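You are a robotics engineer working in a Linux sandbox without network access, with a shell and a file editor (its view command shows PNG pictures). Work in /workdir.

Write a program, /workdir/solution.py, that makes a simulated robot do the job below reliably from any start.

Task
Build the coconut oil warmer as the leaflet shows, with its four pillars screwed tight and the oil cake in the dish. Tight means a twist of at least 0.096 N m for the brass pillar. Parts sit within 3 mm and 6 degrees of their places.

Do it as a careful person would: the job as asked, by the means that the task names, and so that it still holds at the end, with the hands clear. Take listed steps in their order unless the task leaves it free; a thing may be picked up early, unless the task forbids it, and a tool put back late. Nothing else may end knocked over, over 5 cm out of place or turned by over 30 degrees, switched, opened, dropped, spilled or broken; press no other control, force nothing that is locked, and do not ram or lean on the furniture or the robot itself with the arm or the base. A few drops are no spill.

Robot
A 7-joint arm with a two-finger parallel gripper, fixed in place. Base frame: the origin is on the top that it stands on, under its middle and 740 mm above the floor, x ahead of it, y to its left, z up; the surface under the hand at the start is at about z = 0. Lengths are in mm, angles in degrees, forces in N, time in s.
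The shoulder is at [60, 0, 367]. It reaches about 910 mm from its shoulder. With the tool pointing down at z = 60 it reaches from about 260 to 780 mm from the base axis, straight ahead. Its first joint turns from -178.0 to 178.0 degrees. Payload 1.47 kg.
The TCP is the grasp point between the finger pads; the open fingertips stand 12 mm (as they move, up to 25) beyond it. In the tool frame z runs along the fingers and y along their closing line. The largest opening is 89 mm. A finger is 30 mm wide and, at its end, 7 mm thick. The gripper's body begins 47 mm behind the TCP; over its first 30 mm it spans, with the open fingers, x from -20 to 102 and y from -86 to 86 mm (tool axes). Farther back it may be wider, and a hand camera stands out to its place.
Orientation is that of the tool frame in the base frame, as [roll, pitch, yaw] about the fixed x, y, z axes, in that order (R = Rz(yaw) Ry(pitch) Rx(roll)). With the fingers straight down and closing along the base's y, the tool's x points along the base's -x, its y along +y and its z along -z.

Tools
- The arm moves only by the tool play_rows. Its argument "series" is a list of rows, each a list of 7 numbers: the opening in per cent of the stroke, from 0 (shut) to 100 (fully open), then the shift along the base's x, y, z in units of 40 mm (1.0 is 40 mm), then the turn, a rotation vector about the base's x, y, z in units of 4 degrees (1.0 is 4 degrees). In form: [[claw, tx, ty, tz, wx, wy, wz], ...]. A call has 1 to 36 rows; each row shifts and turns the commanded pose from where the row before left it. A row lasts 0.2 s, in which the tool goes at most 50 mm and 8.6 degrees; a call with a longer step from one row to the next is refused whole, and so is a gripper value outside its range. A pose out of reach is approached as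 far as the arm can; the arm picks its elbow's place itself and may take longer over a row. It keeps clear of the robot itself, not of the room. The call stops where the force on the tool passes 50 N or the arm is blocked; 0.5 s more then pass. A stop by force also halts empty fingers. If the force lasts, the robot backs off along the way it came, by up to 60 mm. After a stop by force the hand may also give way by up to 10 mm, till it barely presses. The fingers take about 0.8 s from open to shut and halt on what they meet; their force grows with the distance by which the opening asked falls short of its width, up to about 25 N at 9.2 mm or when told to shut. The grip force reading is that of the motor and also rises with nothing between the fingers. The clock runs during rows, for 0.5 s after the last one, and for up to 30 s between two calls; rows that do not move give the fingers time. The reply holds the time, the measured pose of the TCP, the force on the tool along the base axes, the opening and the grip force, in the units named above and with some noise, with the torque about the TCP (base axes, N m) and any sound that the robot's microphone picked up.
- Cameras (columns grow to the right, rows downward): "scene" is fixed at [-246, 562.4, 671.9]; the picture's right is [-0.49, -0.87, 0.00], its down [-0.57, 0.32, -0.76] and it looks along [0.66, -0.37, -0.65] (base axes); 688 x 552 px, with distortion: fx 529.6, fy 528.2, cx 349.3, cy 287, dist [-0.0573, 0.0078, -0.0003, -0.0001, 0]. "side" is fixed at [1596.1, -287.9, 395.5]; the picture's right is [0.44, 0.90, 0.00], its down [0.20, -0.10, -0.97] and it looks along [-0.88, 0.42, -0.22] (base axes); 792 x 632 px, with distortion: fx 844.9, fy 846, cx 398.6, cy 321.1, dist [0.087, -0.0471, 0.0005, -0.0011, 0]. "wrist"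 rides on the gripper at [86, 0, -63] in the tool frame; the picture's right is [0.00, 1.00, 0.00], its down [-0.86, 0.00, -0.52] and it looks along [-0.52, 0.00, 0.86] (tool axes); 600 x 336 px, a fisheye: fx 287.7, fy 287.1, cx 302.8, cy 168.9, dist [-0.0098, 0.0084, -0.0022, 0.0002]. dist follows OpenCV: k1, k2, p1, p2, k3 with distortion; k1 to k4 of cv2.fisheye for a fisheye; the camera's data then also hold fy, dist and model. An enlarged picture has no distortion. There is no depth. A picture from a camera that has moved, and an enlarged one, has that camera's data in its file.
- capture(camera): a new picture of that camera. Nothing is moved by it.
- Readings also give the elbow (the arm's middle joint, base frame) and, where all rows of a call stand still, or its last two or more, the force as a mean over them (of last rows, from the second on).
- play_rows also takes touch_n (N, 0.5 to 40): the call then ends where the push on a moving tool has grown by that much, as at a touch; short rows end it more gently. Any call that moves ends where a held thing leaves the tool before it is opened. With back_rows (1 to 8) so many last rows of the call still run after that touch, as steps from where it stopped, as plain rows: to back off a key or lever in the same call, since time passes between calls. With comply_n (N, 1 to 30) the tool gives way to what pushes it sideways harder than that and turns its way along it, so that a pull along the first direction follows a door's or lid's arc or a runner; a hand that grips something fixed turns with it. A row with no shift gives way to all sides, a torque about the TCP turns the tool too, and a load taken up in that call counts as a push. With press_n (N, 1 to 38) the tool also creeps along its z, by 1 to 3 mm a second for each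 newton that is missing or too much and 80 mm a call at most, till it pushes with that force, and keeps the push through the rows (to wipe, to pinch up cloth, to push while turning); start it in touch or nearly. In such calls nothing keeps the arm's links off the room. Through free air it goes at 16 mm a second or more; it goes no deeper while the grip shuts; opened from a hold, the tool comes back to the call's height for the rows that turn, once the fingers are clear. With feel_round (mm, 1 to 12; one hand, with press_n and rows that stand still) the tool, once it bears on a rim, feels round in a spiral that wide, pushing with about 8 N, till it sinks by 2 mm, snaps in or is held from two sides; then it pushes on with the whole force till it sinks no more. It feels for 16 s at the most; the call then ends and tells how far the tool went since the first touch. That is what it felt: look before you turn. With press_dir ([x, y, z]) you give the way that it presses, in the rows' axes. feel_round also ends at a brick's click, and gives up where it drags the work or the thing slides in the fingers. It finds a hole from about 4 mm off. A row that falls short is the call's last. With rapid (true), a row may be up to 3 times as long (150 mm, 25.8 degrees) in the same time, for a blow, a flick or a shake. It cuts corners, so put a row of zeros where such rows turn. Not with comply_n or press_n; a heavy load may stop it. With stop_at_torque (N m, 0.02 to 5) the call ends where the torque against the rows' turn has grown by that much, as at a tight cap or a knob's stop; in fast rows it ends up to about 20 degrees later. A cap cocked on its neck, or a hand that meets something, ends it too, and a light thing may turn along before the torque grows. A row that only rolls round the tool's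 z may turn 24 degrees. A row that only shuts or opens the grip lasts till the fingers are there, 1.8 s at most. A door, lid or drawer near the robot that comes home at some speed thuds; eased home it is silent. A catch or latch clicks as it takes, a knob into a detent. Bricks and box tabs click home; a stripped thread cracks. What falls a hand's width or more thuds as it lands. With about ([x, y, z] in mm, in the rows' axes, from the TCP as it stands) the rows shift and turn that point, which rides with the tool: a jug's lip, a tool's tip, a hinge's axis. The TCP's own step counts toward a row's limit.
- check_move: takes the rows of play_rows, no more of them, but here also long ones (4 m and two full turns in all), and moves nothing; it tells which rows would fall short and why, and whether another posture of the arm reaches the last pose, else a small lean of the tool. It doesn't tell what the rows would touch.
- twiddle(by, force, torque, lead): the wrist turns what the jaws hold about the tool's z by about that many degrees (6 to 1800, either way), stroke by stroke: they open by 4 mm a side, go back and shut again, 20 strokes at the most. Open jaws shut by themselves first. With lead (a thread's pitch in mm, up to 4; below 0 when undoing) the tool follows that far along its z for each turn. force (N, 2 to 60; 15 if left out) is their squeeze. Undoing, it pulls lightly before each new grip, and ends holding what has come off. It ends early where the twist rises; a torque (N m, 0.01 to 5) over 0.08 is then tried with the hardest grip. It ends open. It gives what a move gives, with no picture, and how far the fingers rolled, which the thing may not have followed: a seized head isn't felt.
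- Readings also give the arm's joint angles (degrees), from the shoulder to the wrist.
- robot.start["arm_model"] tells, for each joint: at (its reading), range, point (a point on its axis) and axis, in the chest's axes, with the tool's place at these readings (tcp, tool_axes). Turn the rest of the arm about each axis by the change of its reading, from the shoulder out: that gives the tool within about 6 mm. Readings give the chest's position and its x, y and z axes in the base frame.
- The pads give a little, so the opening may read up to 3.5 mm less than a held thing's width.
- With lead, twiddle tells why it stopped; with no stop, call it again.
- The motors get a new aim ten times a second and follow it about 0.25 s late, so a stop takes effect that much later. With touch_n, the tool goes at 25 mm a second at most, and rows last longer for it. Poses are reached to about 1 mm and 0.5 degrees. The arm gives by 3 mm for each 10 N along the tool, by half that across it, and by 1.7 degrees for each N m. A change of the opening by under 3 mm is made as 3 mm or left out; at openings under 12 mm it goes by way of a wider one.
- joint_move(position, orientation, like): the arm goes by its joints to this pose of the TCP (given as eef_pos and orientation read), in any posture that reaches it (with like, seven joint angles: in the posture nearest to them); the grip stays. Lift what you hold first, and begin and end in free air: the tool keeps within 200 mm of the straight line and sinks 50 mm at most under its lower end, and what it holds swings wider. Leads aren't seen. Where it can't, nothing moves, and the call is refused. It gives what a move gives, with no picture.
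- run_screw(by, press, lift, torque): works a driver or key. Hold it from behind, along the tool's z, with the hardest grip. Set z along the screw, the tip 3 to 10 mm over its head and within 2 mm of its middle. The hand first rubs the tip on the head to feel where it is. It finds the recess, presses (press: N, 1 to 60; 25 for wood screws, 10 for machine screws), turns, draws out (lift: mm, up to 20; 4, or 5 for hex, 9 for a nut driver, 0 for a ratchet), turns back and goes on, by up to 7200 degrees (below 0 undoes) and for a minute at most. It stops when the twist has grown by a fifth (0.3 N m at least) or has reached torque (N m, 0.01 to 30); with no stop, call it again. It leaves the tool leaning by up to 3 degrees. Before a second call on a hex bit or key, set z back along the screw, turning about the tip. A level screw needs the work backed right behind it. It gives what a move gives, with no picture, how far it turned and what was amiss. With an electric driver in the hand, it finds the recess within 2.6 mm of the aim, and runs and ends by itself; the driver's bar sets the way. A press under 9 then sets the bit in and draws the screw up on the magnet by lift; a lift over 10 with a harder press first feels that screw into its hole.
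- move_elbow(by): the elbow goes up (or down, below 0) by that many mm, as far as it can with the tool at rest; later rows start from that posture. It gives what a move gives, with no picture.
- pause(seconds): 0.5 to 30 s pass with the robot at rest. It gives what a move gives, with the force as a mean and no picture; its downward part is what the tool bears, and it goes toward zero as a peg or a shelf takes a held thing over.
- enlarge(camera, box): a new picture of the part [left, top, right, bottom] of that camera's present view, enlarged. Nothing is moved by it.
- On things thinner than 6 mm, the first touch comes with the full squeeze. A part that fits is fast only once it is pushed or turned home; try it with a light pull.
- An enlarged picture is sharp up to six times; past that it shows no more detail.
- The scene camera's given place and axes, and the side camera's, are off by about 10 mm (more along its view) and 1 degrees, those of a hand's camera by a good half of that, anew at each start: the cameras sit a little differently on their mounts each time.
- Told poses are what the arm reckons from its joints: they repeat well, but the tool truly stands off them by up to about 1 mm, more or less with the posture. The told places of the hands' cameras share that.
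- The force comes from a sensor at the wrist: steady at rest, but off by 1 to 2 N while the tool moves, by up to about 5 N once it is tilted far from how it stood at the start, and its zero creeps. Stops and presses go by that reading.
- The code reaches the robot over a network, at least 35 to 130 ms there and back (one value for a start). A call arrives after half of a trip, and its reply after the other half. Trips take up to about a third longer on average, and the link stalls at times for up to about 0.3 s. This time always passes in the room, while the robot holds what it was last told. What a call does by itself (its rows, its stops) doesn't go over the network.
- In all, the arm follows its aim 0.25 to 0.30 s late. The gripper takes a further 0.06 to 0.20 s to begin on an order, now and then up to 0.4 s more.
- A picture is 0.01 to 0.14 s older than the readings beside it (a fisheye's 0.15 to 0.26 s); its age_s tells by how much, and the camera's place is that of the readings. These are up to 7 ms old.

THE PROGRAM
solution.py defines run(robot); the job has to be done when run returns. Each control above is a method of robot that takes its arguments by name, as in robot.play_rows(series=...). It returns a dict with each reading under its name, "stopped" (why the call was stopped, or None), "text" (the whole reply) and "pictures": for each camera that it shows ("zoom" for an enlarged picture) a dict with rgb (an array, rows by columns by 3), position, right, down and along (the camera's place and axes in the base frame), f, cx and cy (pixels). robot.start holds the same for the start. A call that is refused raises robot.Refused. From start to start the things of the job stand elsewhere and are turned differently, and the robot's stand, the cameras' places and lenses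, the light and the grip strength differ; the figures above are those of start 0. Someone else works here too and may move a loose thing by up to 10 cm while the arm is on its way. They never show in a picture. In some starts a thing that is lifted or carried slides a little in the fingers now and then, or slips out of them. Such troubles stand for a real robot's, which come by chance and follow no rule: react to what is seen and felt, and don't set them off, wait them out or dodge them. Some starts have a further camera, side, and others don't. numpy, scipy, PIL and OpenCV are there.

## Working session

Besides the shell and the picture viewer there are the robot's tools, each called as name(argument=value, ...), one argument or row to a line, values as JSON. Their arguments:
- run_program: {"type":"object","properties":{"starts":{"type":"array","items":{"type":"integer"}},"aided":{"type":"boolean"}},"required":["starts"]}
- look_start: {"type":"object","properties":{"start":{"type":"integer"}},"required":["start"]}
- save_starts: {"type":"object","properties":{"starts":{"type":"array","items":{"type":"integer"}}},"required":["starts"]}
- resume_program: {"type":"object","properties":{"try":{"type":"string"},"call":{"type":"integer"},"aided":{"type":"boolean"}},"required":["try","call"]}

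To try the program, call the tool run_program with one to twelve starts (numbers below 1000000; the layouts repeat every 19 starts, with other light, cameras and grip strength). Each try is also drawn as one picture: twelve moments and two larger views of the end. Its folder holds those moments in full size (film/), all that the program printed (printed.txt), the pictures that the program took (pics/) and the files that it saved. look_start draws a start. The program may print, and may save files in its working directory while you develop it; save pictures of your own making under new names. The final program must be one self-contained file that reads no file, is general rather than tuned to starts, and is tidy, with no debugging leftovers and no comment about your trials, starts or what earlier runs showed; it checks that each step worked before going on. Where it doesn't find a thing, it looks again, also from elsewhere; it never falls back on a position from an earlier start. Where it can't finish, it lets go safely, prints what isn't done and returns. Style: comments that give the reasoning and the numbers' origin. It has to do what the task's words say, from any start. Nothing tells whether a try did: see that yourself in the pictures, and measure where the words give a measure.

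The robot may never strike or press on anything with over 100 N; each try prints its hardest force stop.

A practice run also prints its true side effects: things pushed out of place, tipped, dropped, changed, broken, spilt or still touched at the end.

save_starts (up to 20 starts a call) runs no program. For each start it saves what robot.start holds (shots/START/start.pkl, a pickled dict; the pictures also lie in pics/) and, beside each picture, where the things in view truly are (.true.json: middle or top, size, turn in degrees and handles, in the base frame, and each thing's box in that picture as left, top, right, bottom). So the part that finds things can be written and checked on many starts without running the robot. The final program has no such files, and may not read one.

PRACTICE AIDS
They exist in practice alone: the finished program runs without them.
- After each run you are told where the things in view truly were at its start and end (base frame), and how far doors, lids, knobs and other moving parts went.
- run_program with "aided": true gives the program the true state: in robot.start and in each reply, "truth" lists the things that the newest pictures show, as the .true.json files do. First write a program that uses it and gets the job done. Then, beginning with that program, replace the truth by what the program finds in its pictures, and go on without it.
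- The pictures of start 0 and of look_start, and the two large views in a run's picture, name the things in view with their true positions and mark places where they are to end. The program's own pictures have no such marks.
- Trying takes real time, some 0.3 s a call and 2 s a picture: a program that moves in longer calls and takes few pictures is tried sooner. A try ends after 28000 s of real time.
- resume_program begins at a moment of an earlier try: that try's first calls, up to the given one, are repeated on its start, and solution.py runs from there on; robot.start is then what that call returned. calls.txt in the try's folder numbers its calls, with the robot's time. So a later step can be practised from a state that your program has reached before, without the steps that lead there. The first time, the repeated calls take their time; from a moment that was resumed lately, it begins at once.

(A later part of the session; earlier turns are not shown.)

```bash
cd /workdir/dev; cat p4.py
```

```text
# ------------------------------------------------------------------------------ keeping clear

ROOM = 22.0             # kept round the hand on its way, for what the shapes leave out
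OVER_LOOSE = 175.0      # a TCP this high clears the racked brush (133 mm) with the fingertips


class World:
    """What stands where, and how much room it leaves."""

    def __init__(self, hand):
        self.hand = hand
        self.loose = [Thing(kind) for kind in LOOKS]
        fixtures = [Thing("leaflet"), Thing("rest"), Thing("stand", np.eye(4))]
        self.things = self.loose + fixtures
        self.things += [Thing(kind, shift(x, y, RACK_FLOOR), self["rack"]) for kind, x, y in RACK_PLACES]
        self.table = []         # places where things have lain, so where the table surely is

    def __getitem__(self, kind):
        return next(thing for thing in self.things if thing.kind == kind)

    @property
    def held(self):
        return next((thing for thing in self.things if thing.on is self.hand), None)

    def known(self, but=None):
        """The things whose poses are known, without `but` and what rides on it."""
        return [thing for thing in self.things if thing.pose is not None and not thing.rides(but)]

    def fit(self, view, thing, reach, pivot=None):
        riders = [other for other in self.things if other is not thing and other.rides(thing)]
        return match(view, thing, riders, self.known(but=thing), reach, pivot)

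    def gap(self, part, move=0):
        """A part's least distance from the other things, were it moved so; below 0 if it is sunk in one."""
        return clearance(self.known(but=part), carry(part.pose, part.skin()) + move).min()

    def rests(self, part):
        """Whether a part's pose neither floats nor cuts into something."""
        return abs(min(self.gap(part), carry(part.pose, part.skin())[:, 2].min())) < 4

    def room(self, poses, balls, but=None):
        """At each tool pose, the balls' least gap from things and wall, and from the table."""
        centres = np.array([carry(pose, balls[:, :3]) for pose in poses])
        things = [thing for thing in self.known(but=self.hand) if thing is not but]
        gaps, leaflet = clearance(things, centres, 80.0), self["leaflet"].pose
        if leaflet is not None:
            # The leaflet has its back to the wall, which is 290 mm or more behind its foot.
            behind = (centres - leaflet[:3, 3]) @ toward(heading(leaflet[:, 0]) + 90)
            gaps = np.minimum(gaps, 280 - behind)
        return (gaps - balls[:, 3]).min(1), (centres[..., 2] - balls[:, 3]).min(1)

    def arm_fits(self, poses):
        """Whether the poses are in reach, with the 55 mm thick forearm clear of the leaflet."""
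        postures = [posture(pose) for pose in poses]
        if not all(postures):
            return False
        elbows, wrists, _ = zip(*postures)
        leaflet = [thing for thing in self.known() if thing.kind == "leaflet"]
        return clearance(leaflet, np.linspace(elbows, wrists, 8), 80.0).min() > 65

    def routes(self, start, goal, balls, cramped):
        """Clear ways between two tool poses, each as a list of legs, the best first.

        The legs join points over either end and in the middle of the arm's reach, where the
        tool can turn and tilt freely. A load is carried low, in case it slips. The empty
        hand rather goes over the tallest loose thing, in case that has been moved.
        A `cramped` way, as from under the stand's platform, may wind and makes do with less room.
        """
        a, b = polar(start), polar(goal)
        nodes = [end + [0, 0, rise, 0, 0, 0] for rise in range(0, 220, 24) for end in (a, b)]
        for share, radius, height in itertools.product((0, 0.5, 1), (330, 440, 560), range(150, 420, 50)):
            node = a + share * (b - a)
            nodes.append(np.r_[radius, node[1], height, node[3:]])
        if cramped:
            scatter = np.random.default_rng(0).uniform([-50, -16, 0, 0, -12, 0], [90, 16, 140, 0, 12, 0], (70, 6))
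            nodes += [*a + scatter, *b + scatter]

        def gaps(poses):
            return np.minimum(*self.room(poses, balls))

        # Near its ends a way may be as tight as they are, and has to open out from there.
        leaving, arriving = np.minimum(gaps([start, goal]) - 1, 6)

        def clear(steps):
            poses = [from_polar(*step) for step in steps]
            needed = np.minimum(leaving + stride(a, steps)[0] / 2, arriving + stride(b, steps)[0] / 2)
            inner = [pose for pose in poses[::2] if apart(pose, start) > 30]
            return ((not inner or self.arm_fits(inner))
                    and (gaps(poses) >= np.minimum(needed, ROOM / 3 if cramped else ROOM)).all())

        nodes = np.array(nodes[:2] + [node for node in nodes[2:] if clear(node[None])])
        sideways, lengths = stride(nodes[:, None], nodes)
        heights = (nodes[:, None, 2] + nodes[:, 2]) / 2
        toll = heights / 150 if self.held else 2 * ramp(OVER_LOOSE - heights, 0, 50)
        costs, legs = lengths + toll * sideways + 30, {}
        while True:
            totals, onward = dijkstra(costs, indices=1, return_predecessors=True)
            if np.isinf(totals[0]):
                return
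            hops, here = [], 0
            while here != 1:
                hops.append((here, onward[here]))
                here = onward[here]
            for i, j in hops:
                if (i, j) not in legs:
                    steps = np.linspace(nodes[i], nodes[j], int(lengths[i, j] / 12) + 2)
                    legs[i, j] = [from_polar(*step) for step in steps[1:]] if clear(steps) else None
            blocked = [hop for hop in hops if legs[hop] is None]
            if not blocked:
                yield [legs[hop] for hop in hops]
            for i, j in blocked or [max(hops, key=lambda hop: lengths[hop])]:
                costs[i, j] = costs[j, i] = np.inf

    def free_spots(self):
        """Bare places between those where things have lain, the roomiest in easy reach first."""
        spots = np.array([a + share * (b - a) for a, b in itertools.combinations(self.table, 2)
                          for share in np.linspace(0, 1, 9)])
        gaps = np.min([clearance(self.known(but=self.hand), spots + [0, 0, z], 110.0)
                       for z in (8, 80)], 0)
        radii = np.linalg.norm((spots - SHOULDER)[:, :2], axis=1)
        merits = gaps - np.maximum(np.abs(radii - 500) - 100, 0) / 2
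        for _ in range(3):
            spot = spots[merits.argmax()]
            yield spot
            merits[np.linalg.norm(spots - spot, axis=1) < 80] = -np.inf


# ------------------------------------------------------------------------------ looking about

SURE = 0.65             # right fits bear out 0.75 or more of their edges, wrong ones under 0.6


class Scout:
    """Takes the arm from place to place, and keeps the world's poses true to its pictures."""

    def __init__(self, robot, arm, world):
        self.arm, self.world, self.slate = arm, world, world["slate"]
        self.calibrated = False
        # The scene camera is aimed at the middle of the work, well clear of the walls.
        scene = robot.start["pictures"]["scene"]
        place, along = np.array(scene["position"]), np.array(scene["along"])
        self.middle = heading(place - along * place[2] / along[2] - SHOULDER)

    def try_travel(self, goal, opening=OPEN):
        """Goes to a pose and comes to rest there. False, and no move, if there is no clear way."""
        arm, load = self.arm, self.world.held
        balls = np.vstack([hand_balls(arm.opening), load.balls(load.local, 1) if load else hand_balls(opening)])
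        routes = [self.world.routes(arm.aim, goal, balls, cramped) for cramped in (False, True)]
        for legs in itertools.chain(*(itertools.islice(ways, 10) for ways in routes)):
            if arm.reaches(sum(legs, [])):
                if load is None:
                    arm.claw = 100 * opening / OPEN
                for leg in legs:
                    arm.cruise(leg, 32.0 if load else 45.0)
                arm.rest()
                return True
        return False

    def travel(self, goal, opening=OPEN):
        if not self.try_travel(goal, opening):
            raise Trouble("there is no clear way for the arm")

    @staticmethod
    def lookout(radius, azimuth, yaw=0.0):
        """A pose from which the camera looks down on a place from about 0.5 m."""
        return from_polar(np.interp(radius, [150, 700], [375, 590]), azimuth, 400, yaw,
                          tilt=np.interp(radius, [150, 560], [8, 31]) * (yaw == 0))

    def lookouts(self, near=None):
        """Over a place and from either side of it, then all round."""
        if near is not None:
            radius, azimuth = polar(shift(*near))[:2]
            yield self.lookout(radius, azimuth)
            for side in (1, -1):
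                yield self.lookout(radius, azimuth + 14 * side, 70 * side)
        for aside, radius in itertools.product((0, 25, -25, 55, -55, 85, -85), (230, 640)):
            yield self.lookout(radius, self.middle + aside)

    def sight(self, thing, margin=12.0, sway=0.0):
        """Corrects the pose of a thing that may be `margin` off, or lean by `sway` about its foot.

        Returns how well a close-up bears it out; 0, and no change, if it isn't there.
        """
        reach, pivot = ([margin, margin, 0, sway, sway, 0], None) if sway else thing.freedom(margin)
        # Grey on grey and brass on wood show fewer edges. So does, from this side,
        # what was missed before and then turned out to be in its place after all.
        needed = SURE - 0.1 * (thing is self.slate or thing.rides(self.world["rack"]))
        if thing.last_seen is not None and np.linalg.norm(thing.last_seen - thing.middle()) < 2:
            needed -= 0.15
        view, before = self.arm.close_up(thing, margin + 4 + sway), thing.local
        support = self.world.fit(view, thing, reach, pivot) if view else 0
        if support > needed:
            return support
        thing.local = before
        return 0

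    def identify(self, pose, kind):
        """Takes a close-up of a patch and gives its place to the thing that fits it best."""
        world, (colour, _, _, period) = self.world, LOOKS[kind]
        pose = shift(z=REST_TOP * (kind == "plate")) @ pose
        view, trials = self.arm.close_up(Thing(kind, pose), 20), []
        if view is None:
            return
        rivals = [world[kind]] if period else [thing for thing in world.loose if thing.round
                                               and thing.on is None and colour_of(thing) == colour]
        for rival, spin in itertools.product(rivals, (0, 180) if period == 180 else (0,)):
            before, rival.local = rival.local, pose @ turn(z=spin)
            support = world.fit(view, rival, [16, 16, 0, 0, 0, 7 * bool(period)])
            if not self.calibrated:
                support = world.fit(view, rival, [3, 3, 14, 2, 2, 1])
            trials.append((support, rival, rival.pose))
            rival.local = before
        support, winner, pose = max(trials, key=lambda trial: trial[0])
        if support > SURE and winner.pose is None:
            winner.put(pose)
            world.table.append(pose[:3, 3] * [1, 1, 0])
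            if kind == "plate":
                world["rest"].put(shift(z=-REST_TOP) @ pose)

    def spot(self, view, thing):
        """Looks in a wide picture, and closer where it seems so, for a thing upright on the table."""
        def by_edges():
            """Glare can spoil a colour, but what was moved is within 10 cm of where it stood."""
            if thing.pose is None and thing.round and thing.last_seen is not None:
                model = Thing(thing.kind, shift(*thing.last_seen[:2]))
                around = self.arm.close_up(model, 110)
                if around and match(around, model, [], [], [105, 105, 0, 0, 0, 0]) > SURE:
                    yield model.pose

        for pose in itertools.chain(candidates(view, thing.kind), by_edges()):
            covered = view.hidden(pose[None, :3, 3] + [0, 0, 10], self.world.known())[0]
            if thing.pose is None and not covered:
                self.identify(pose, thing.kind)

    def spot_fallen(self, wide, part):
        """Looks for a part in its likely poses, then in any: where it was last, or its colour shows."""
        world, finds = self.world, []

        def coloured():
            body = part.middle() + 0.7 * (carry(part.pose, part.skin()) - part.middle())
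            body = body[~wide.hidden(body, world.known(but=part))]
            return len(body) > 0 and wide.share(colour_of(part), body[None]).mean() > -0.3

        def in_the_open(view):
            """A scrap of an outline fits anywhere, above all in the leaflet's print."""
            seen, whole = (len(view.outline([part], others)[0]) for others in (world.known(but=part), []))
            return 2 * seen > whole and clearance([world["leaflet"]], part.middle()[None])[0] > 25

        for pose in part.likely:
            part.put(pose)
            support = self.sight(part, 6)
            if support and coloured():
                finds.append((support, part.pose))
        part.put(None)
        patches = stray_patches(wide, part, self.slate, [t for t in world.known() if t is not self.slate])
        patches.sort(key=lambda patch: np.linalg.norm(patch - part.last_seen))
        for place in [part.last_seen * [1, 1, 0]] + patches[:3]:
            if any(support > 0.75 for support, _ in finds):
                break
            span = 50 + np.hypot(part.radius, part.height / 2)
            view = self.arm.enlarge(place + list(itertools.product((-span, span), (-span, span), (0, 110))))
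            if view is None:
                continue
            # In falling it may have pushed the light things there aside.
            self.review(place, span + 20, GRIPS)
            for pose in resting_poses(view, wide, part, world.known(), place, 44):
                part.put(pose)
                support = coloured() and self.sight(part)
                if support and world.rests(part) and coloured() and in_the_open(view):
                    # A freer fit matches more easily, and upside down is the least likely.
                    finds.append((support - 0.08 * (not level(pose)) - 0.1 * (lean(pose) > 135), part.pose))
                part.put(None)
        if finds:
            part.put(max(finds, key=lambda find: find[0])[1])
            if part.kind in REVERSIBLE and lean(part.pose) > 90:
                part.put(part.end_for_end())

    def sight_ends(self, part):
        """Like `sight`, for a part on its side, which has much the same outline either way round."""
        trials = [(0, part.pose)]
        for pose in (part.pose, part.end_for_end()):
            part.put(pose)
            trials.append((self.sight(part) * self.world.rests(part), part.pose))
        support, pose = max(trials, key=lambda trial: trial[0])
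        part.put(pose)
        return support

    def search(self, things):
        """Finds those of the things that are missing."""
        def missing():
            return [thing for thing in things if thing.local is None]

        for lookout in self.lookouts(missing()[0].last_seen) if missing() else ():
            if not self.try_travel(lookout):
                continue
            view = self.arm.wide_view()
            for thing in missing():
                if thing.kind in LOOKS:
                    self.spot(view, thing)
            for thing in missing():
                if thing.kind in GRIPS and thing.last_seen is not None and self.slate.local is not None:
                    self.spot_fallen(view, thing)
            if not missing():
                return
        if missing():
            raise Trouble(f"the {missing()[0].kind} is nowhere to be seen")

    def review(self, place, reach, kinds):
        """Checks the loose things of these kinds round a place."""
        for thing in self.world.loose:
            if (thing.kind in kinds and thing.on is None and thing.pose is not None
                    and apart(thing.pose, shift(*place)) < reach and not self.sight(thing)):
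                thing.likely.append(thing.pose)     # it may only be hidden
                thing.lose()

    def unfold(self):
        """Rises over the leaflet, goes to the middle and takes a plain elbow-up posture there."""
        arm = self.arm
        high, last_joint = polar(arm.pose), arm.reading["joint angles"][6]
        high[2:4] = 400, wrap(high[3] + last_joint) - last_joint
        arm.follow([from_polar(*high)])
        arm.follow([from_polar(*step) for step in np.linspace(high, [400, self.middle, 400, 0, 0, 0], 20)])
        goal = from_polar(400, self.middle, 400)
        arm.act("joint_move", position=(goal[:3, 3] - arm.offset).tolist(),
                orientation=Rotation.from_matrix(goal[:3, :3]).as_euler("xyz", True).tolist(),
                like=[self.middle, -15, 0, 120, 0, 75, 0])

    def calibrate(self):
        """Measures the camera's mount, which is off by up to 12 mm and a degree, on the slate.

        Turning the hand on the spot shows where the camera is about the tool's axis;
        two views from aside show how it is turned.
        """
        arm, slate = self.arm, self.slate
        slate.put(None)
        self.search([slate])
        radius, azimuth = polar(slate.pose)[:2]
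        aside, views = np.degrees(80 / radius), []
        for swing, height, yaw in ((aside, 300, 0), (-aside, 300, 0),
                                   (0, 170, 0), (0, 170, -115), (0, 170, 115)):
            self.travel(from_polar(radius, azimuth + swing, height, yaw))
            views.append(arm.close_up(slate, 10))
        for _ in range(2):
            flat = shift(*slate.pose[:2, 3]) @ turn(z=heading(slate.pose[:, 0]))
            sightings = []
            for view in views:
                slate.put(flat)
                self.world.fit(view, slate, [24, 24, 0, 0, 0, 4])
                if self.world.fit(view, slate, [3, 3, 14, 2, 2, 1]) > SURE:
                    sightings.append((view, slate.pose))
            if len(sightings) < 3:
                break
            mount, miss = measure_mount(sightings, slate)
            for view in views:
                view.mount = mount
        if len(sightings) < len(views) or miss > 0.5:
            raise Trouble("the camera's mount can't be measured")
        arm.mount, self.calibrated = mount, True

    def survey(self):
        """Finds the loose things and the leaflet, which tells where the wall is."""
        views, leaflet = [], self.world["leaflet"]
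        for lookout in itertools.islice(self.lookouts(), 6):
            self.travel(lookout)
            views.append(self.arm.wide_view())
            for thing in self.world.loose:
                if thing.pose is None:
                    self.spot(views[-1], thing)
            if len(views) > 1:
                leaflet.put(find_leaflet(views[-2:], self.world.known(but=leaflet)))
            if leaflet.pose is not None:
                return
        raise Trouble("the leaflet is nowhere to be seen")
```

```bash
cd /workdir/dev; sed -n 1,270p p5.py
```

```text
# ------------------------------------------------------------------------------ the job

# How each part is gripped: its width there, and the fingertips' height over its underside.
# Low parts are held high, so that the fingers stay over the rims that they go into. The
# plate is wider than the hand opens, so one finger goes into its middle hole.
GRIPS = {"pillar": (18, 44), "cup": (43.4, 6.5), "tealight": (36.6, 7), "chimney": (58, 34),
         "plate": (41.6, -3), "dish": (58, 22), "cake": (39.2, 10), "lid": (16, 16.5),
         "dipper": (20, 88), "brush": (16, 96)}
PLATE_GRIP_OFFSET = 38.2        # from the plate's middle to midway between those fingers
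HOVER = 80.0            # from so far back along the fingers a part is in mid-picture
STEEPEST = 52.0         # a tool tilted further has its body or camera on the table
LIFT = 45.0             # takes a part out of the 17 mm deep rack, even if it slides on the way
TIGHT = 0.16            # N m: well over the 0.096 asked, to allow for the sensor's error
MISHAPS = 7             # so many troubles in one step mean that it can't be done


class Seat:
    """A part's pose on its host, or on the table if there is none.

    The part sinks by `depth` into its fit. Where the fingers can't follow, it may be let go
    up to `fall` higher. It counts as there within `play`, and the task's 6 degrees.
    """

    def __init__(self, host, local, depth=0, fall=0, play=3):
        self.host, self.local, self.depth, self.fall, self.play = host, local, depth, fall, play

    @property
    def pose(self):
        return self.local if self.host is None else self.host.pose @ self.local

    def holds(self, part):
        return apart(part.pose, self.pose) < self.play and lean(part.pose) < 6


def grasp_pose(part, yaw, tilt, bite=0.0):
    """The tool pose that grips a part; the tilt is about the closing line, so the pads lie flat."""
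    width, tips = GRIPS[part.kind]
    pose = part.pose @ shift(z=tips) @ tool_turn(yaw, tilt)
    # A tilted finger has a low corner. Gripping near it keeps it off the table.
    if part.kind == "plate":
        return pose @ shift(7 * pose[2, 0], PLATE_GRIP_OFFSET, bite - fingertip(width))
    return pose @ shift(np.clip(30 * pose[2, 0], -10, 10), 0, bite - fingertip(width))


def awkwardness(pose):
    """A cost for tilting the tool, above all sideways, and for turning the last joint far."""
    if 180 - lean(pose) > STEEPEST:
        return np.inf
    _, _, _, yaw, tilt, roll = polar(pose)
    return abs(tilt) * (1 + abs(np.sin(np.radians(yaw)))) + tilt ** 2 / 60 + 2 * abs(roll) + abs(yaw) / 40


class Job:
    def __init__(self, robot):
        self.robot, self.arm = robot, Arm(robot)
        self.world = World(self.arm.hand)
        self.scout = Scout(robot, self.arm, self.world)
        self.slate = self.world["slate"]
        self.balks = []         # tool poses at which something went wrong

    def cheapest(self, trials, weigh):
        """Of (cost, choice), the cheapest that has room and that the arm says it can reach.

        `weigh` turns a choice into its further cost, its tool poses and its outcome, or None.
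        What went wrong once may do so again, so another turn of the tool is then preferred.
        """
        queue = sorted((cost, n, choice, None) for n, (cost, choice) in enumerate(trials) if cost < np.inf)
        while queue:
            cost, n, choice, poses = heapq.heappop(queue)
            if poses is None:
                weighed = weigh(*choice)
                if weighed:
                    further, poses, outcome = weighed
                    further += 60 * sum(any(alike(pose, balk, 10, 25) for pose in poses) for balk in self.balks)
                    heapq.heappush(queue, (cost + further, n, outcome, poses))
                continue
            way = np.linspace(polar(self.arm.aim), polar(poses[0]), 6)
            if self.arm.reaches([from_polar(450, *step[1:]) for step in way] + poses):
                return choice
        return None

    # ---- taking a part

    def way_out(self, part, grasp, balls):
        """The shift that frees a gripped part: straight out, or from under an overhang aslant."""
        ways = [part.pose[:3, 2]]
        if part.on is None and self.world.gap(part) > -4:
            ways = [UP] + [0.9 * toward(angle) + 0.45 * UP for angle in range(0, 360, 30)]
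            # The part needs less room than the hand, since it may start in touch with something.
            balls = np.vstack([balls, part.balls(inverse(grasp) @ part.pose, -4)])
        most, best = 0, None
        for way in ways:
            poses = [shift(*share * LIFT * way) @ grasp for share in (0.25, 0.6, 1)]
            gaps = self.world.room(poses, balls, but=part)[0]
            if gaps.min() > 2.5 and gaps[-1] > most and self.world.arm_fits(poses[2:]):
                most, best = gaps[-1], shift(*LIFT * way)
            if most > 15:
                break
        return best

    def choose_grasp(self, part):
        """The tool's pose in the part's frame, its opening and its way out; None if there is no room.

        Tool and grip are as upright as reach and room allow. A part on its side is thus
        taken aslant, so that the tool can stand it up by tilting as far the other way.
        """
        width, world = GRIPS[part.kind][0], self.world
        # Grips to try, the best first: how far up the part, and how much deeper along the fingers.
        ups = (0, 12, 24, -24) if part.kind == "pillar" else (0,)
        bites = (8, 5.5, 3, 0) if lean(part.pose) > 20 else (0, -2.5, -5)

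        def weigh(yaw, tilt, up):
            for bite, gap in itertools.product(bites, (8, 4)):
                grasp = shift(*up * part.pose[:3, 2]) @ grasp_pose(part, yaw, tilt, bite)
                poses = [grasp @ shift(z=-back) for back in (HOVER, 45, 25, 10, 0)]
                if not world.arm_fits(poses[::4]):
                    return None
                balls = hand_balls(width + 2 * gap)
                gaps, floor = (np.min(room) for room in world.room(poses, balls, but=part))
                own = clearance([part], carry(grasp, balls[:, :3])) - balls[:, 3]
                if gaps > 2.5 and floor > 1.5 and own.min() > -1:
                    out = self.way_out(part, grasp, balls)
                    if out is not None:
                        cost = 2 * max(0, 12 - gaps) + 8 - gap + 20 * bites.index(bite)
                        return cost, poses + [out @ grasp], (inverse(part.pose) @ grasp, width + 2 * gap, out)
            return None

        angles = itertools.product(range(0, 360, 10 if part.round else 90), range(-140, 141, 5))
        return self.cheapest([(awkwardness(grasp_pose(part, yaw, tilt)) + tilt ** 2 / 60 + 2 * abs(up)
                               + 200 * (abs(tilt) > STEEPEST - 5), (yaw, tilt, up))
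                              for yaw, tilt in angles for up in ups], weigh)

    def approach(self, part, grasp, opening):
        """Hovers before a tool pose in a part's frame, and looks. False if the part lies otherwise."""
        scout, rack, expected = self.scout, self.world["rack"], part.pose @ grasp
        scout.travel(expected @ shift(z=-HOVER), opening)
        if lying(part.pose) and part.kind not in REVERSIBLE:
            seen = scout.sight_ends(part)
        elif part.on is not rack:
            seen = scout.sight(part)
        elif scout.sight(rack):
            seen = scout.sight(part, 0.8, sway=13)      # as far as the rack's holes let it lean
        else:
            rack.lose()
            return False
        if not seen:
            part.likely.append(part.pose)
            part.lose()
        return seen and alike(part.pose @ grasp, expected, 7, 15)

    def reach_for(self, grasp):
        """Goes the last stretch along the fingers, ready to stop at a touch."""
        arm = self.arm
        arm.go([grasp @ shift(z=-HOVER)])
        if not arm.follow([grasp], 5.0, touch_n=6):
            arm.settle(grasp, np.zeros((1, 3)))
        elif apart(arm.pose, grasp) < 4:
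            arm.go([arm.pose @ shift(z=-1)])
        else:
            raise Trouble("the fingers met something on their way down")

    def drag(self, touch, move, force):
        """Sets the shut fingertips on a part's top, which they meet at `touch`, and moves them along."""
        arm = self.arm
        arm.go([shift(z=HOVER) @ touch])
        arm.go([shift(z=20) @ touch], 15.0)
        if not arm.follow([shift(z=4) @ touch], 3.0, touch_n=4):
            arm.settle(shift(z=4) @ touch, np.zeros((1, 3)))
            arm.follow([shift(z=-3) @ touch], 0.6, touch_n=2)
        if abs(arm.pose[2, 3] - touch[2, 3]) > 2:
            raise Trouble("the fingertips didn't come down on the part")
        # They press with 1 N or so by now, and the arm gives by 0.3 mm for each further newton.
        pressed = shift(z=-0.3 * (force - 1)) @ arm.pose
        arm.go([pressed, shift(*move) @ pressed], 1.0)
        self.withdraw()

    def drag_clear(self, part):
        """Rolls or slides a part on its side, which the fingers can't get round, toward the open."""
        world, axis, skin = self.world, part.pose[:3, 2], carry(part.pose, part.skin())

        def weigh(angle, lead, along, yaw):
            # Rolling, it goes half as far as the fingertips, and has to stay under their 30 mm.
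            way, rolls = toward(heading(axis) + angle), angle % 180 > 0
            gain = (lead + 12 if rolls else 40) * way
            place = part.middle() + along * axis - lead * way + (part.solids[0].radius + fingertip(0)) * UP
            touch, move = shift(*place) @ tool_turn(heading(way) + yaw), gain * (1 + rolls)
            poses = [shift(*offset) @ touch for offset in (HOVER * UP, 30 * UP, 0 * UP, move)]
            if (world.arm_fits(poses) and min(world.gap(part, gain / 2), world.gap(part, gain)) > -1.5
                    and world.room(poses, hand_balls(0), but=part)[0].min() > 1.5):
                crowding = 60 - clearance(world.known(but=part), skin + gain).mean()
                return 5 * crowding + awkwardness(touch), poses, (inverse(part.pose) @ touch, move, gain)
            return None

        trials = itertools.product(range(0, 360, 90), (4, 0, -4, -8), (0, 20, -20), (0, 180))
        choice = lying(part.pose) and self.cheapest([(abs(trial[2]) / 4, trial) for trial in trials], weigh)
        if not choice:
            part.lose()         # so that it is looked at anew
            raise Trouble(f"the hand has no way to the {part.kind}")
        touch, move, gain = choice
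        if self.approach(part, touch, 0):
            self.drag(part.pose @ touch, move, 6)
            part.put(shift(*gain) @ part.pose)
            if not self.scout.sight(part):
                part.lose()

    def pick(self, part):
        """Takes a part, unless it turns out not to be where it was thought."""
        arm, (width, tips) = self.arm, GRIPS[part.kind]
        choice = self.choose_grasp(part)
        if choice is None:
            return self.drag_clear(part)
        grasp, opening, out = choice
        if not self.approach(part, grasp, opening):
            return
        self.reach_for(part.pose @ grasp)
        arm.grip(0)
        arm.rest()
        if not self.feels(part) or arm.opening > width + 5:
            raise Trouble(f"the fingers closed to {arm.opening} mm on the {part.kind}")
        part.likely = [part.pose]
        # The fingers have centred the part between them.
        centre = 0 if part.round else PLATE_GRIP_OFFSET + (width - arm.opening) / 2
        local = inverse(arm.pose) @ part.pose
        part.on, part.local = arm.hand, shift(y=-centre - carry(local, np.array([0, 0, tips]))[1]) @ local
        arm.go([out @ arm.aim], 6.0)
        arm.rest()
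        self.check_hold(part)

    def feels(self, part):
        """Whether the shut fingers are still held apart by the part; the pads give by 3.5 mm."""
        return self.arm.opening > GRIPS[part.kind][0] - 6

    def check_hold(self, part):
        """Sees how a part lies in the fingers, where it may have slid or swung."""
        if not self.feels(part):
            raise Trouble(f"the {part.kind} has slipped out")
        view, before = self.arm.close_up(part, 10), part.local
        pivot = self.arm.pose @ shift(z=fingertip(self.arm.opening) - 8)
        trials = [(SURE, before)]
        for reach in ([4, 1, 4, 1.5, 4], [12, 1, 12, 1.5, 20]):
            part.local = before
            trials.append((self.world.fit(view, part, [*reach, 2 * (not part.round)], pivot), part.local))
            if trials[-1][0] > 0.8:
                break
        part.local = max(trials, key=lambda trial: trial[0])[1]

    # ---- seating a part

    def hand_at(self, part, seat, spin, fall):
        return shift(z=fall) @ seat.pose @ turn(z=spin) @ inverse(part.local)

    def choose_seating(self, part, seats):
        """A seat, the part's turn about its axis and its fall, for which the hand has room."""
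        world, shut, opened = self.world, hand_balls(self.arm.opening), hand_balls(self.arm.opening + 9)

        def weigh(seat, spin):
            for fall in range(seat.fall + 1):
                goal = self.hand_at(part, seat, spin, fall)
                poses = [shift(z=up) @ goal for up in (HOVER, 45, 25, 10, 0)]
                poses += [goal @ shift(z=-back) for back in (25, HOVER)]
                if not world.arm_fits(poses[::2]):
                    return None
                gaps, floor = world.room(poses, np.vstack([shut, opened]))
                if min(gaps.min(), floor.min()) > 0.7:
                    return 3 * fall + 2 * max(0, 12 - gaps[:4].min()), poses, (seat, spin, fall)
            return None

        spins = itertools.product(seats, range(0, 360, 10 if part.round else 90))
```

```bash
cd /workdir/dev; sed -n 270,520p p5.py; cat tail.py; cat drop2.py; cat ed.py
```

```text
        spins = itertools.product(seats, range(0, 360, 10 if part.round else 90))
        return self.cheapest([(awkwardness(self.hand_at(part, *choice, 0)), choice) for choice in spins], weigh)

    def lower(self, part, seat, spin, fall):
        """Lowers a part into its seat by touch. False if it meets something higher, or nothing."""
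        arm = self.arm
        goal = self.hand_at(part, seat, spin, fall)
        feet = [(0, 0, 0)] if part.round else [(*corner, 0) for corner in CORNERS]
        above = max(seat.depth - fall, 0) + 3
        arm.go([shift(z=arm.pose[2, 3] - goal[2, 3]) @ goal])
        arm.go([shift(z=above + 12) @ goal], 15.0)
        if arm.follow([shift(z=above) @ goal], 3.0, touch_n=5):
            return False
        arm.settle(shift(z=above) @ goal, carry(part.local, np.array(feet, float)))
        if not arm.follow([shift(z=-4.0 * (fall == 0)) @ goal], 1.5, touch_n=4) and not fall:
            return False
        # What is well inside a deep socket can only sink further once it is let go.
        slack = 8 if seat.depth > 20 and not fall else 2.5
        if arm.pose[2, 3] - goal[2, 3] > slack and self.feels(part) and seat.host and not fall:
            arm.act("play_rows", series=[[arm.claw, 0, 0, 0, 0, 0, 0]] * 5,
                    press_n=8, feel_round=3, press_dir=[0, 0, -1])
        return arm.pose[2, 3] - goal[2, 3] < slack and self.feels(part)

    def withdraw(self):
        self.arm.go([self.arm.pose @ shift(z=-25)], 6.0)
        self.arm.go([self.arm.aim @ shift(z=25 - HOVER)], 20.0)
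        self.arm.rest()

    def place(self, part, seats):
        """Brings the held part to one of the seats. False if its grip suits none of them."""
        arm, scout = self.arm, self.scout
        choice = self.choose_seating(part, seats)
        if choice is None:
            return False
        seat, spin, _ = choice
        expected = self.hand_at(part, *choice)
        scout.travel(shift(z=HOVER) @ expected)
        self.check_hold(part)
        if seat.host and not scout.sight(self.slate):
            self.slate.lose()
            return True
        if seat.host not in (None, self.slate):
            scout.sight(seat.host, 1.5)
        goal = self.hand_at(part, *choice)
        # After a slide in the fingers, the room round the hand has to be judged anew.
        if not alike(goal, expected, 3, 3):
            return True
        if not self.lower(part, *choice):
            raise Trouble(f"the {part.kind} won't go down into its place")
        part.put(seat.pose @ turn(z=spin), seat.host)
        arm.grip(arm.opening + 9)
        self.withdraw()
        return True

    def put_down(self, part):
        """Sets a part on the table for a new grip: upright, or else with its top toward the arm."""
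        spots = [shift(*spot) for spot in self.world.free_spots()]
        on_side = shift(z=part.radius) @ turn(y=-90) @ shift(z=-part.height / 2)
        lying = [spot @ turn(z=polar(spot)[1] + yaw) @ on_side for spot in spots for yaw in (0, 30, -30)]
        if not any(self.place(part, [Seat(None, pose, fall=3) for pose in poses]) for poses in (spots, lying)):
            raise Trouble(f"there is no way to put the {part.kind} down")

    def confirm(self, part, seat):
        """Whether a look shows the part in its seat. What isn't seen there counts as lost."""
        scout = self.scout
        if apart(self.arm.pose, seat.pose) > 250:
            scout.travel(next(scout.lookouts(seat.pose[:3, 3])))
        # A part that was found in its seat after a fall is taken to sit flat there.
        part.put(seat.pose @ turn(z=heading(part.pose[:, 0]) - heading(seat.pose[:, 0])), seat.host)
        if not scout.sight(self.slate):
            self.slate.lose()
        # The slender parts lean as far as their fit allows.
        elif not (scout.sight(part, 0.8, sway=4) if part.height > 80 else scout.sight(part, seat.play)):
            part.lose()
        return part.pose is not None and seat.holds(part)

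    def stand_over(self, place, opening):
        """Hovers with the tool upright over a place on the slate. Returns its turn there."""
        def weigh(attitude):
            poses = [shift(*place + [0, 0, up]) @ attitude for up in (HOVER, 0)]
            return (0, poses, attitude) if self.world.arm_fits(poses) else None

        attitudes = [tool_turn(yaw) for yaw in range(0, 360, 10)]
        attitude = self.cheapest([(awkwardness(shift(*place) @ a), [a]) for a in attitudes], weigh)
        if attitude is None:
            raise Trouble("the hand can't stand upright over the slate")
        self.scout.travel(shift(*place + [0, 0, HOVER]) @ attitude, opening)
        if not self.scout.sight(self.slate):
            self.slate.lose()
            raise Trouble("the slate has been moved")
        return attitude

    def screw_down(self, pillar, seat):
        """Grips a pillar that stands on its stud, and turns it till it is tight."""
        arm = self.arm
        pillar.put(seat.pose, self.slate)
        # It is gripped high, so that the turning knuckles pass over its neighbours.
        attitude = self.stand_over(grasp_pose(pillar, 0, 0, -12)[:3, 3], GRIPS["pillar"][0] + 16)
        self.reach_for(shift(*grasp_pose(pillar, 0, 0, -12)[:3, 3]) @ attitude)
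        # The thread takes four turns, and one call makes three.
        for _ in range(4):
            reply = arm.act("twiddle", by=1800, force=15, torque=TIGHT, lead=1)
            arm.claw = 100 * arm.opening / OPEN
            if "rose to the torque" in reply["text"]:
                seat.local = shift(*seat.local[:2, 3], SLATE_TOP)
                pillar.put(seat.pose, self.slate)
                return self.withdraw()
        raise Trouble("a pillar doesn't get tight")

    def centre_cake(self, cake, seat):
        """The cake may land up to 5 mm off the dish's middle. Shut fingertips slide it there."""
        top = (18 + fingertip(0)) * UP
        attitude = self.stand_over(cake.pose[:3, 3] + top, 0)
        self.drag(shift(*cake.pose[:3, 3] + top) @ attitude, seat.pose[:2, 3] - cake.pose[:2, 3], 2.7)
        cake.put(seat.pose, seat.host)

    # ---- the steps

    def advance(self, part, seat):
        """Does what comes next for a part. True once it is seen where it belongs."""
        self.scout.search([thing for thing in self.world.things if thing.kind != "rest"])
        if part is self.world.held:
            part.likely[1:] = [seat.pose]
            if not self.place(part, [seat]):
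                self.put_down(part)
        elif not seat.holds(part):
            self.pick(part)
        elif not self.confirm(part, seat):
            return False
        elif part.kind == "pillar" and seat.local[2, 3] > SLATE_TOP:
            self.screw_down(part, seat)
        elif part.kind == "cake" and apart(part.pose, seat.pose) > 1.8:
            self.centre_cake(part, seat)
        else:
            return True
        return False

    def lower_here(self):
        """Goes straight down till what is in the fingers touches something."""
        self.arm.follow([shift(z=-self.arm.pose[2, 3]) @ self.arm.pose], 5.0, touch_n=4)

    def recover(self):
        """Backs off after a trouble, and takes note of what is no longer where it was."""
        arm, scout, part = self.arm, self.scout, self.world.held
        arm.act("pause", seconds=1)
        self.balks.append(arm.pose)
        if part and self.feels(part):
            arm.follow([shift(z=25) @ arm.pose], 6.0, touch_n=8)
            return
        if part and arm.opening > 3:        # it hangs by its very end
            self.lower_here()
        if part:
            part.lose()
        if arm.opening > 3 and arm.reading["gripper_force"] > 1:
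            arm.grip(arm.opening + 9)
        if arm.pose[2, 3] < 250:
            arm.follow([arm.pose @ shift(z=-HOVER)], 8.0)
            # What the empty hand met may not be where it was thought.
            place = arm.pose[:3, 3] * [1, 1, 0]
            if not part and scout.calibrated and scout.try_travel(next(scout.lookouts(place))):
                scout.review(place, 200, LOOKS)

    def persist(self, action):
        """Repeats an action till it says that it is done, and recovers from its troubles."""
        mishaps = 0
        for _ in range(5 * MISHAPS):
            try:
                if action():
                    return
            except (Trouble, self.robot.Refused):
                mishaps += 1
                if mishaps == MISHAPS:
                    raise
                self.recover()
        raise Trouble("it keeps coming out wrong")

    def prepare(self):
        if not self.scout.calibrated:
            self.scout.unfold()
            self.scout.calibrate()
        self.scout.survey()
        self.scout.search(self.world.loose)
        return True

    def steps(self):
        """The leaflet's steps in their order, each as a part and its seat."""
        world, slate = self.world, self.slate
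        pillars = [thing for thing in world.things if thing.kind == "pillar"]
        steps = [(pillar, Seat(slate, shift(*stud, 24), 6)) for pillar, stud in zip(pillars, STUDS)]
        steps += [(world["cup"], Seat(slate, shift(*RING, SLATE_TOP), 4, fall=1)),
                  (world["tealight"], Seat(world["cup"], shift(z=6), 8, fall=8)),
                  (world["chimney"], Seat(slate, shift(*RING, SLATE_TOP), 14)),
                  (world["plate"], Seat(slate, shift(*RING, SLATE_TOP + 78), 11)),
                  (world["dish"], Seat(world["plate"], shift(z=-2), 10)),
                  (world["cake"], Seat(world["dish"], shift(z=14), 28, fall=30, play=7)),
                  (world["lid"], Seat(world["dish"], shift(z=37), 5))]
        return steps + [(world[kind], Seat(slate, shift(*at, SLATE_TOP), 26)) for kind, at in SOCKETS.items()]

    def let_go(self):
        """Sets down what is in the hand: on a bare spot, or else right where it is."""
        arm, world = self.arm, self.world
        with contextlib.suppress(Trouble, self.robot.Refused):
            self.recover()
            if world.held:
                self.put_down(world.held)
        if world.held:
            self.lower_here()
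            arm.grip(arm.opening + 9)
            arm.follow([arm.pose @ shift(z=-HOVER)], 8.0)

    def build(self):
        left = self.steps()
        # At the end the parts that lie on top are checked once more, from well clear of them.
        on_top = left[-3:]
        try:
            self.persist(self.prepare)
            while left:
                self.persist(lambda: self.advance(*left[0]))
                left.pop(0)
            left = on_top
            self.scout.try_travel(next(self.scout.lookouts(self.slate.pose[:3, 3])))
            while left:
                self.persist(lambda: self.advance(*left[0]))
                left.pop(0)
        except (Trouble, self.robot.Refused) as trouble:
            self.let_go()
            print(f"Stopped, because {trouble}. Not done:", ", ".join(part.kind for part, _ in left))


def run(robot):
    Job(robot).build()


# ======== practice only
import pickle, traceback, time
np.set_printoptions(legacy='1.25',precision=2,suppress=True,linewidth=200)
_LOG=open('log.txt','w'); _D=[]; _J=[None]; _N=[0]; _E=[0,999,0,0]
def log(*a):
    print(f"{_J[0].arm.reading['t']:6.1f}" if _J[0] else '',*a,file=_LOG,flush=True)
class Spy:
    def __init__(s,r): s.r=r; s.start=r.start; s.Refused=r.Refused
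    def __getattr__(s,n):
        def f(**k):
            r=getattr(s.r,n)(**k); _N[0]+=1
            if 'elbow' in r and _J[0] and _J[0].scout.calibrated:
                e=np.array(r['elbow'])-SHOULDER; off=e@toward(heading(r['eef_pos']-SHOULDER)+90); L=_J[0].world['leaflet'].pose; _E[0]=max(_E[0],abs(off)); _E[2]+=n=='move_elbow'; _E[3]=max(_E[3],abs(r['joint angles'][4]))
                if L is not None: _E[1]=min(_E[1],290-(e+SHOULDER-L[:3,3])@toward(heading(L[:,0])+90))
                if abs(off)>80 or abs(r['joint angles'][4])>45: log(f'   #{_N[0]} ELBOW',n,round(off),np.round(r['joint angles']),np.round(r['eef_pos']))
            if n in('twiddle',) or r.get('stopped') or (n=='check_move' and 'every row is in reach' not in r['text']) or 'sound' in r['text'] or 'feel_round' in k:
                log(f'   #{_N[0]}',n,{a:b for a,b in k.items() if a!='series'},' | '.join(l for l in r['text'].split('\n') if not l.startswith(('chest','elbow','t:','gripper_f','joint','orientation','mean f','torque'))).replace('the force on the tool changed by as much as was asked','TOUCH').replace("; the commanded pose now lies on the row's line, as far along as the tool got",'')[:520])
            return r
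        return f
_match=match
def match(view,thing,riders,others,reach,pivot=None):
    p0=thing.pose; s=_match(view,thing,riders,others,reach,pivot); p1=thing.pose
    F=p0 if pivot is None else pivot; F=np.eye(4) if pivot is None else F
    if not hasattr(view,'id'): view.id=_N[0]+1000*sum(d['id']%1000==_N[0] for d in _D); _D.append(dict(id=view.id,pic=view.picture,mount=view.mount,balls=view.balls,fits=[],hand=_J[0].arm.pose,width=_J[0].arm.opening))
    held=thing.on is _J[0].arm.hand
    [d for d in _D if d['id']==view.id][0]['fits'].append(dict(kind=thing.kind,p0=p0,p1=p1,s=s,held=held,reach=list(reach),pivot=pivot,riders=[(r.kind,r.pose) for r in riders],others=[(r.kind,r.pose) for r in others]))
    if reach[0] not in (24,) and not (reach[2]==14) and (thing.on or thing.last_seen is None or s>.55): log(f"   #{view.id} fit {thing.kind}{' HELD' if held else ''} {s:.2f} d",(p1[:3,3]-p0[:3,3])@F[:3,:3],'rot',turn_between(p0,p1)@F[:3,:3],'at',p1[:3,3].round(1),f'lean {lean(p1):.0f}' if lean(p1)>5 else '')
    return s
def _wrap(cls,name,after=None):
    f=getattr(cls,name)
    def g(self,*a,**k):
        t=time.time()
        try: r=f(self,*a,**k)
        except Trouble as e:
            if not hasattr(e,'seen'): e.seen=1; log(f'#{_N[0]}',name,'TROUBLE',str(e)[:90]); print(round(_J[0].arm.reading['t']),name,*[x.kind for x in a if isinstance(x,Thing)],str(e).replace('a move was stopped: stopped in row','')[:40])
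            raise
        o=after(self,*a,r)
        if o is not None: log(f'#{_N[0]}',name,*[x.kind for x in a if isinstance(x,Thing)],o,f'({time.time()-t:.0f}s)')
        return r
    setattr(cls,name,g)
_st=lambda s,*a:f"{polar(s.arm.pose).round(0)} w{s.arm.opening} g{s.arm.reading['gripper_force']} e{(s.arm.reading['elbow']-SHOULDER)@toward(polar(s.arm.pose)[1]+90):.0f}"
_wrap(Job,'choose_grasp',lambda s,p,r:f"{polar(p.pose@r[0]).round()} open {r[1]} theta {180-lean(r[0]):.0f} out {r[2][:3,3].round()}" if r else 'NONE')
_wrap(Job,'choose_seating',lambda s,p,seats,r:f"{polar(s.hand_at(p,*r)).round()} fall {r[2]} {'' if r[0].host else 'RELAY'}" if r else 'NONE')
for n in 'pick drag recover screw_down centre_cake let_go'.split(): _wrap(Job,n,_st)
_S={}
def _done(s,p,seat,r):
    if not r: return None
    _K[0]+=1; _dump(s,p.kind)
    return f"DONE off {(p.pose[:3,3]-seat.pose[:3,3])}"
_K=[0]
def _dump(s,kind):
    W=s.world; ix=lambda t:None if t is None else -1 if t is W.hand else W.things.index(t)
    st={k:v for k,v in s.robot.start.items() if k!='pictures'}; st['pictures']={k:{a:b for a,b in v.items() if a!='rgb'} for k,v in s.robot.start['pictures'].items()}
    _S[len(_S)]=dict(call=_N[0],kind=kind,done=_K[0],things=[(ix(t.on),t.local,t.likely) for t in W.things],table=W.table,mount=s.arm.mount,start=st); pickle.dump(_S,open('states.pkl','wb'))
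_wrap(Job,'advance',_done)
_wrap(Job,'lower',lambda s,part,seat,spin,fall,r:f"{r} off {part.pose[:3,3]-seat.pose[:3,3]} lean {lean(part.pose):.1f} F {s.arm.reading['wrist_force']}")
_wrap(Scout,'calibrate',lambda s,r:f"{s.arm.mount[:3,3]} {turn_between(np.eye(4),s.arm.mount)}")
_wrap(Scout,'try_travel',lambda s,*a:None if a[-1] else f'NO WAY {polar(s.arm.aim).round()} {polar(a[0]).round()}')
_wrap(Scout,'spot_fallen',lambda s,v,p,r:'not found' if p.pose is None else f'FOUND {p.middle()} lean {lean(p.pose):.0f}')
_wrap(Job,'prepare',lambda s,r:{t.kind:(*t.pose[:2,3].round().astype(int).tolist(),round(heading(t.pose[:,0]))) for t in s.world.things[:10] if t.pose is not None})
_init=Job.__init__
def _i(self,robot): _init(self,robot); _J[0]=self
Job.__init__=_i
_run=run
def run(robot):
    t=time.time()
    try: _run(Spy(robot))
    except Exception as e:
        print('END',repr(e)[:200]); log('END',repr(e),[f'{f.name}:{f.lineno}' for f in traceback.extract_tb(e.__traceback__) if f.name not in 'gf'])
        robot.capture(camera='wrist'); robot.capture(camera='scene')
    finally:
        for d in _D: d['pic']={**d['pic'],'rgb':cv2.imencode('.jpg',d['pic']['rgb'],[1,97,cv2.IMWRITE_JPEG_SAMPLING_FACTOR,cv2.IMWRITE_JPEG_SAMPLING_FACTOR_444])[1]}
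        pickle.dump(_D,open('fits.pkl','wb')); print('sim',_J[0].arm.reading['t'],'real',round(time.time()-t),'elbow',np.round(_E))

# ---- random deliberate drops, to practise the recovery
KINDS=__KINDS__; RATE=__RATE__
_R=[None]; _dropped=set(); _T=[None]
_ga=Spy.__getattr__
def _truth(r,kind=None):
    return [(t.get('name'),t.get('middle') or t.get('top'),t.get('size')) for t in r.get('truth',[])]
_rows0=Arm._rows; _follow=Arm.follow; _act=Arm.act
def _follow2(s,path,step=40.0,**g):
    s._step=step
    try: return _follow(s,path,step,**g)
    finally: s._step=None
Arm.follow=_follow2
def _act2(s,control,**k):
    j=_J[0]; p=j.world.held; step=getattr(s,'_step',None)
    if _R[0] is None: _R[0]=np.random.default_rng(int(abs(j.robot.start['pictures']['scene']['position'][0])*1000)+__SEED__)
    if control=='play_rows' and p is not None and id(p) not in _dropped and p.kind in KINDS and step in RATE and 'touch_n' not in k:
        rows=k['series']; hit=np.flatnonzero(_R[0].random(len(rows))<RATE[step])
        if len(hit) and not (step==6.0 and hit[0]<3):
            n=int(hit[0]); _dropped.add(id(p)); c=min(100,100*(s.opening+12)/OPEN)
            rows=(rows[:n]+[[c,*r[1:]] for r in rows[n:n+4]]+[[c,0,0,0,0,0,0]]*3)[:36]
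            _act(s,'play_rows',series=rows); at=p.pose[:3,3].round(); _act(s,'pause',seconds=1); _act(s,'play_rows',series=[[c,0,0,.5,0,0,0]]*2); _act(s,'play_rows',series=[[0,0,0,0,0,0,0]])
            log('DROP',p.kind,step,at,s.opening); _dump(j,p.kind); _T[0]=s.reading['t']
            return dict(stopped='the held thing left the tool')
    return _act(s,control,**k)
Arm.act=_act2
def _build(s):
    s.persist(s.prepare)
    for part,seat in s.steps():
        try:
            _T[0]=None; s.persist(lambda:s.advance(part,seat))
            if _T[0]: _O.append(f"{part.kind}:{s.arm.reading['t']-_T[0]:.0f}")
        except (Trouble,s.robot.Refused) as e:
            log('FAIL',part.kind,e); _O.append(f'FAIL {part.kind} {e}'[:70]); s.robot.capture(camera='scene'); s.let_go(); s.robot.capture(camera='wrist')
            if part.pose is None: s.world.things.remove(part); s.world.loose[:]=[t for t in s.world.loose if t is not part]
            if part.kind in('cup','plate','dish') or sum('FAIL' in o for o in _O)>1: break
    _print(*_O)
_O=[]; Job.build=_build
_print=print
def print(*a,**k):
    if 'file' in k or a[0] in('END','sim'): _print(*a,**k)
def sub(f,*pairs):
    s=open(f).read()
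    for a,b in zip(pairs[::2],pairs[1::2]):
        assert s.count(a)==1,(f,a,s.count(a))
        s=s.replace(a,b)
    open(f,'w').write(s)
```

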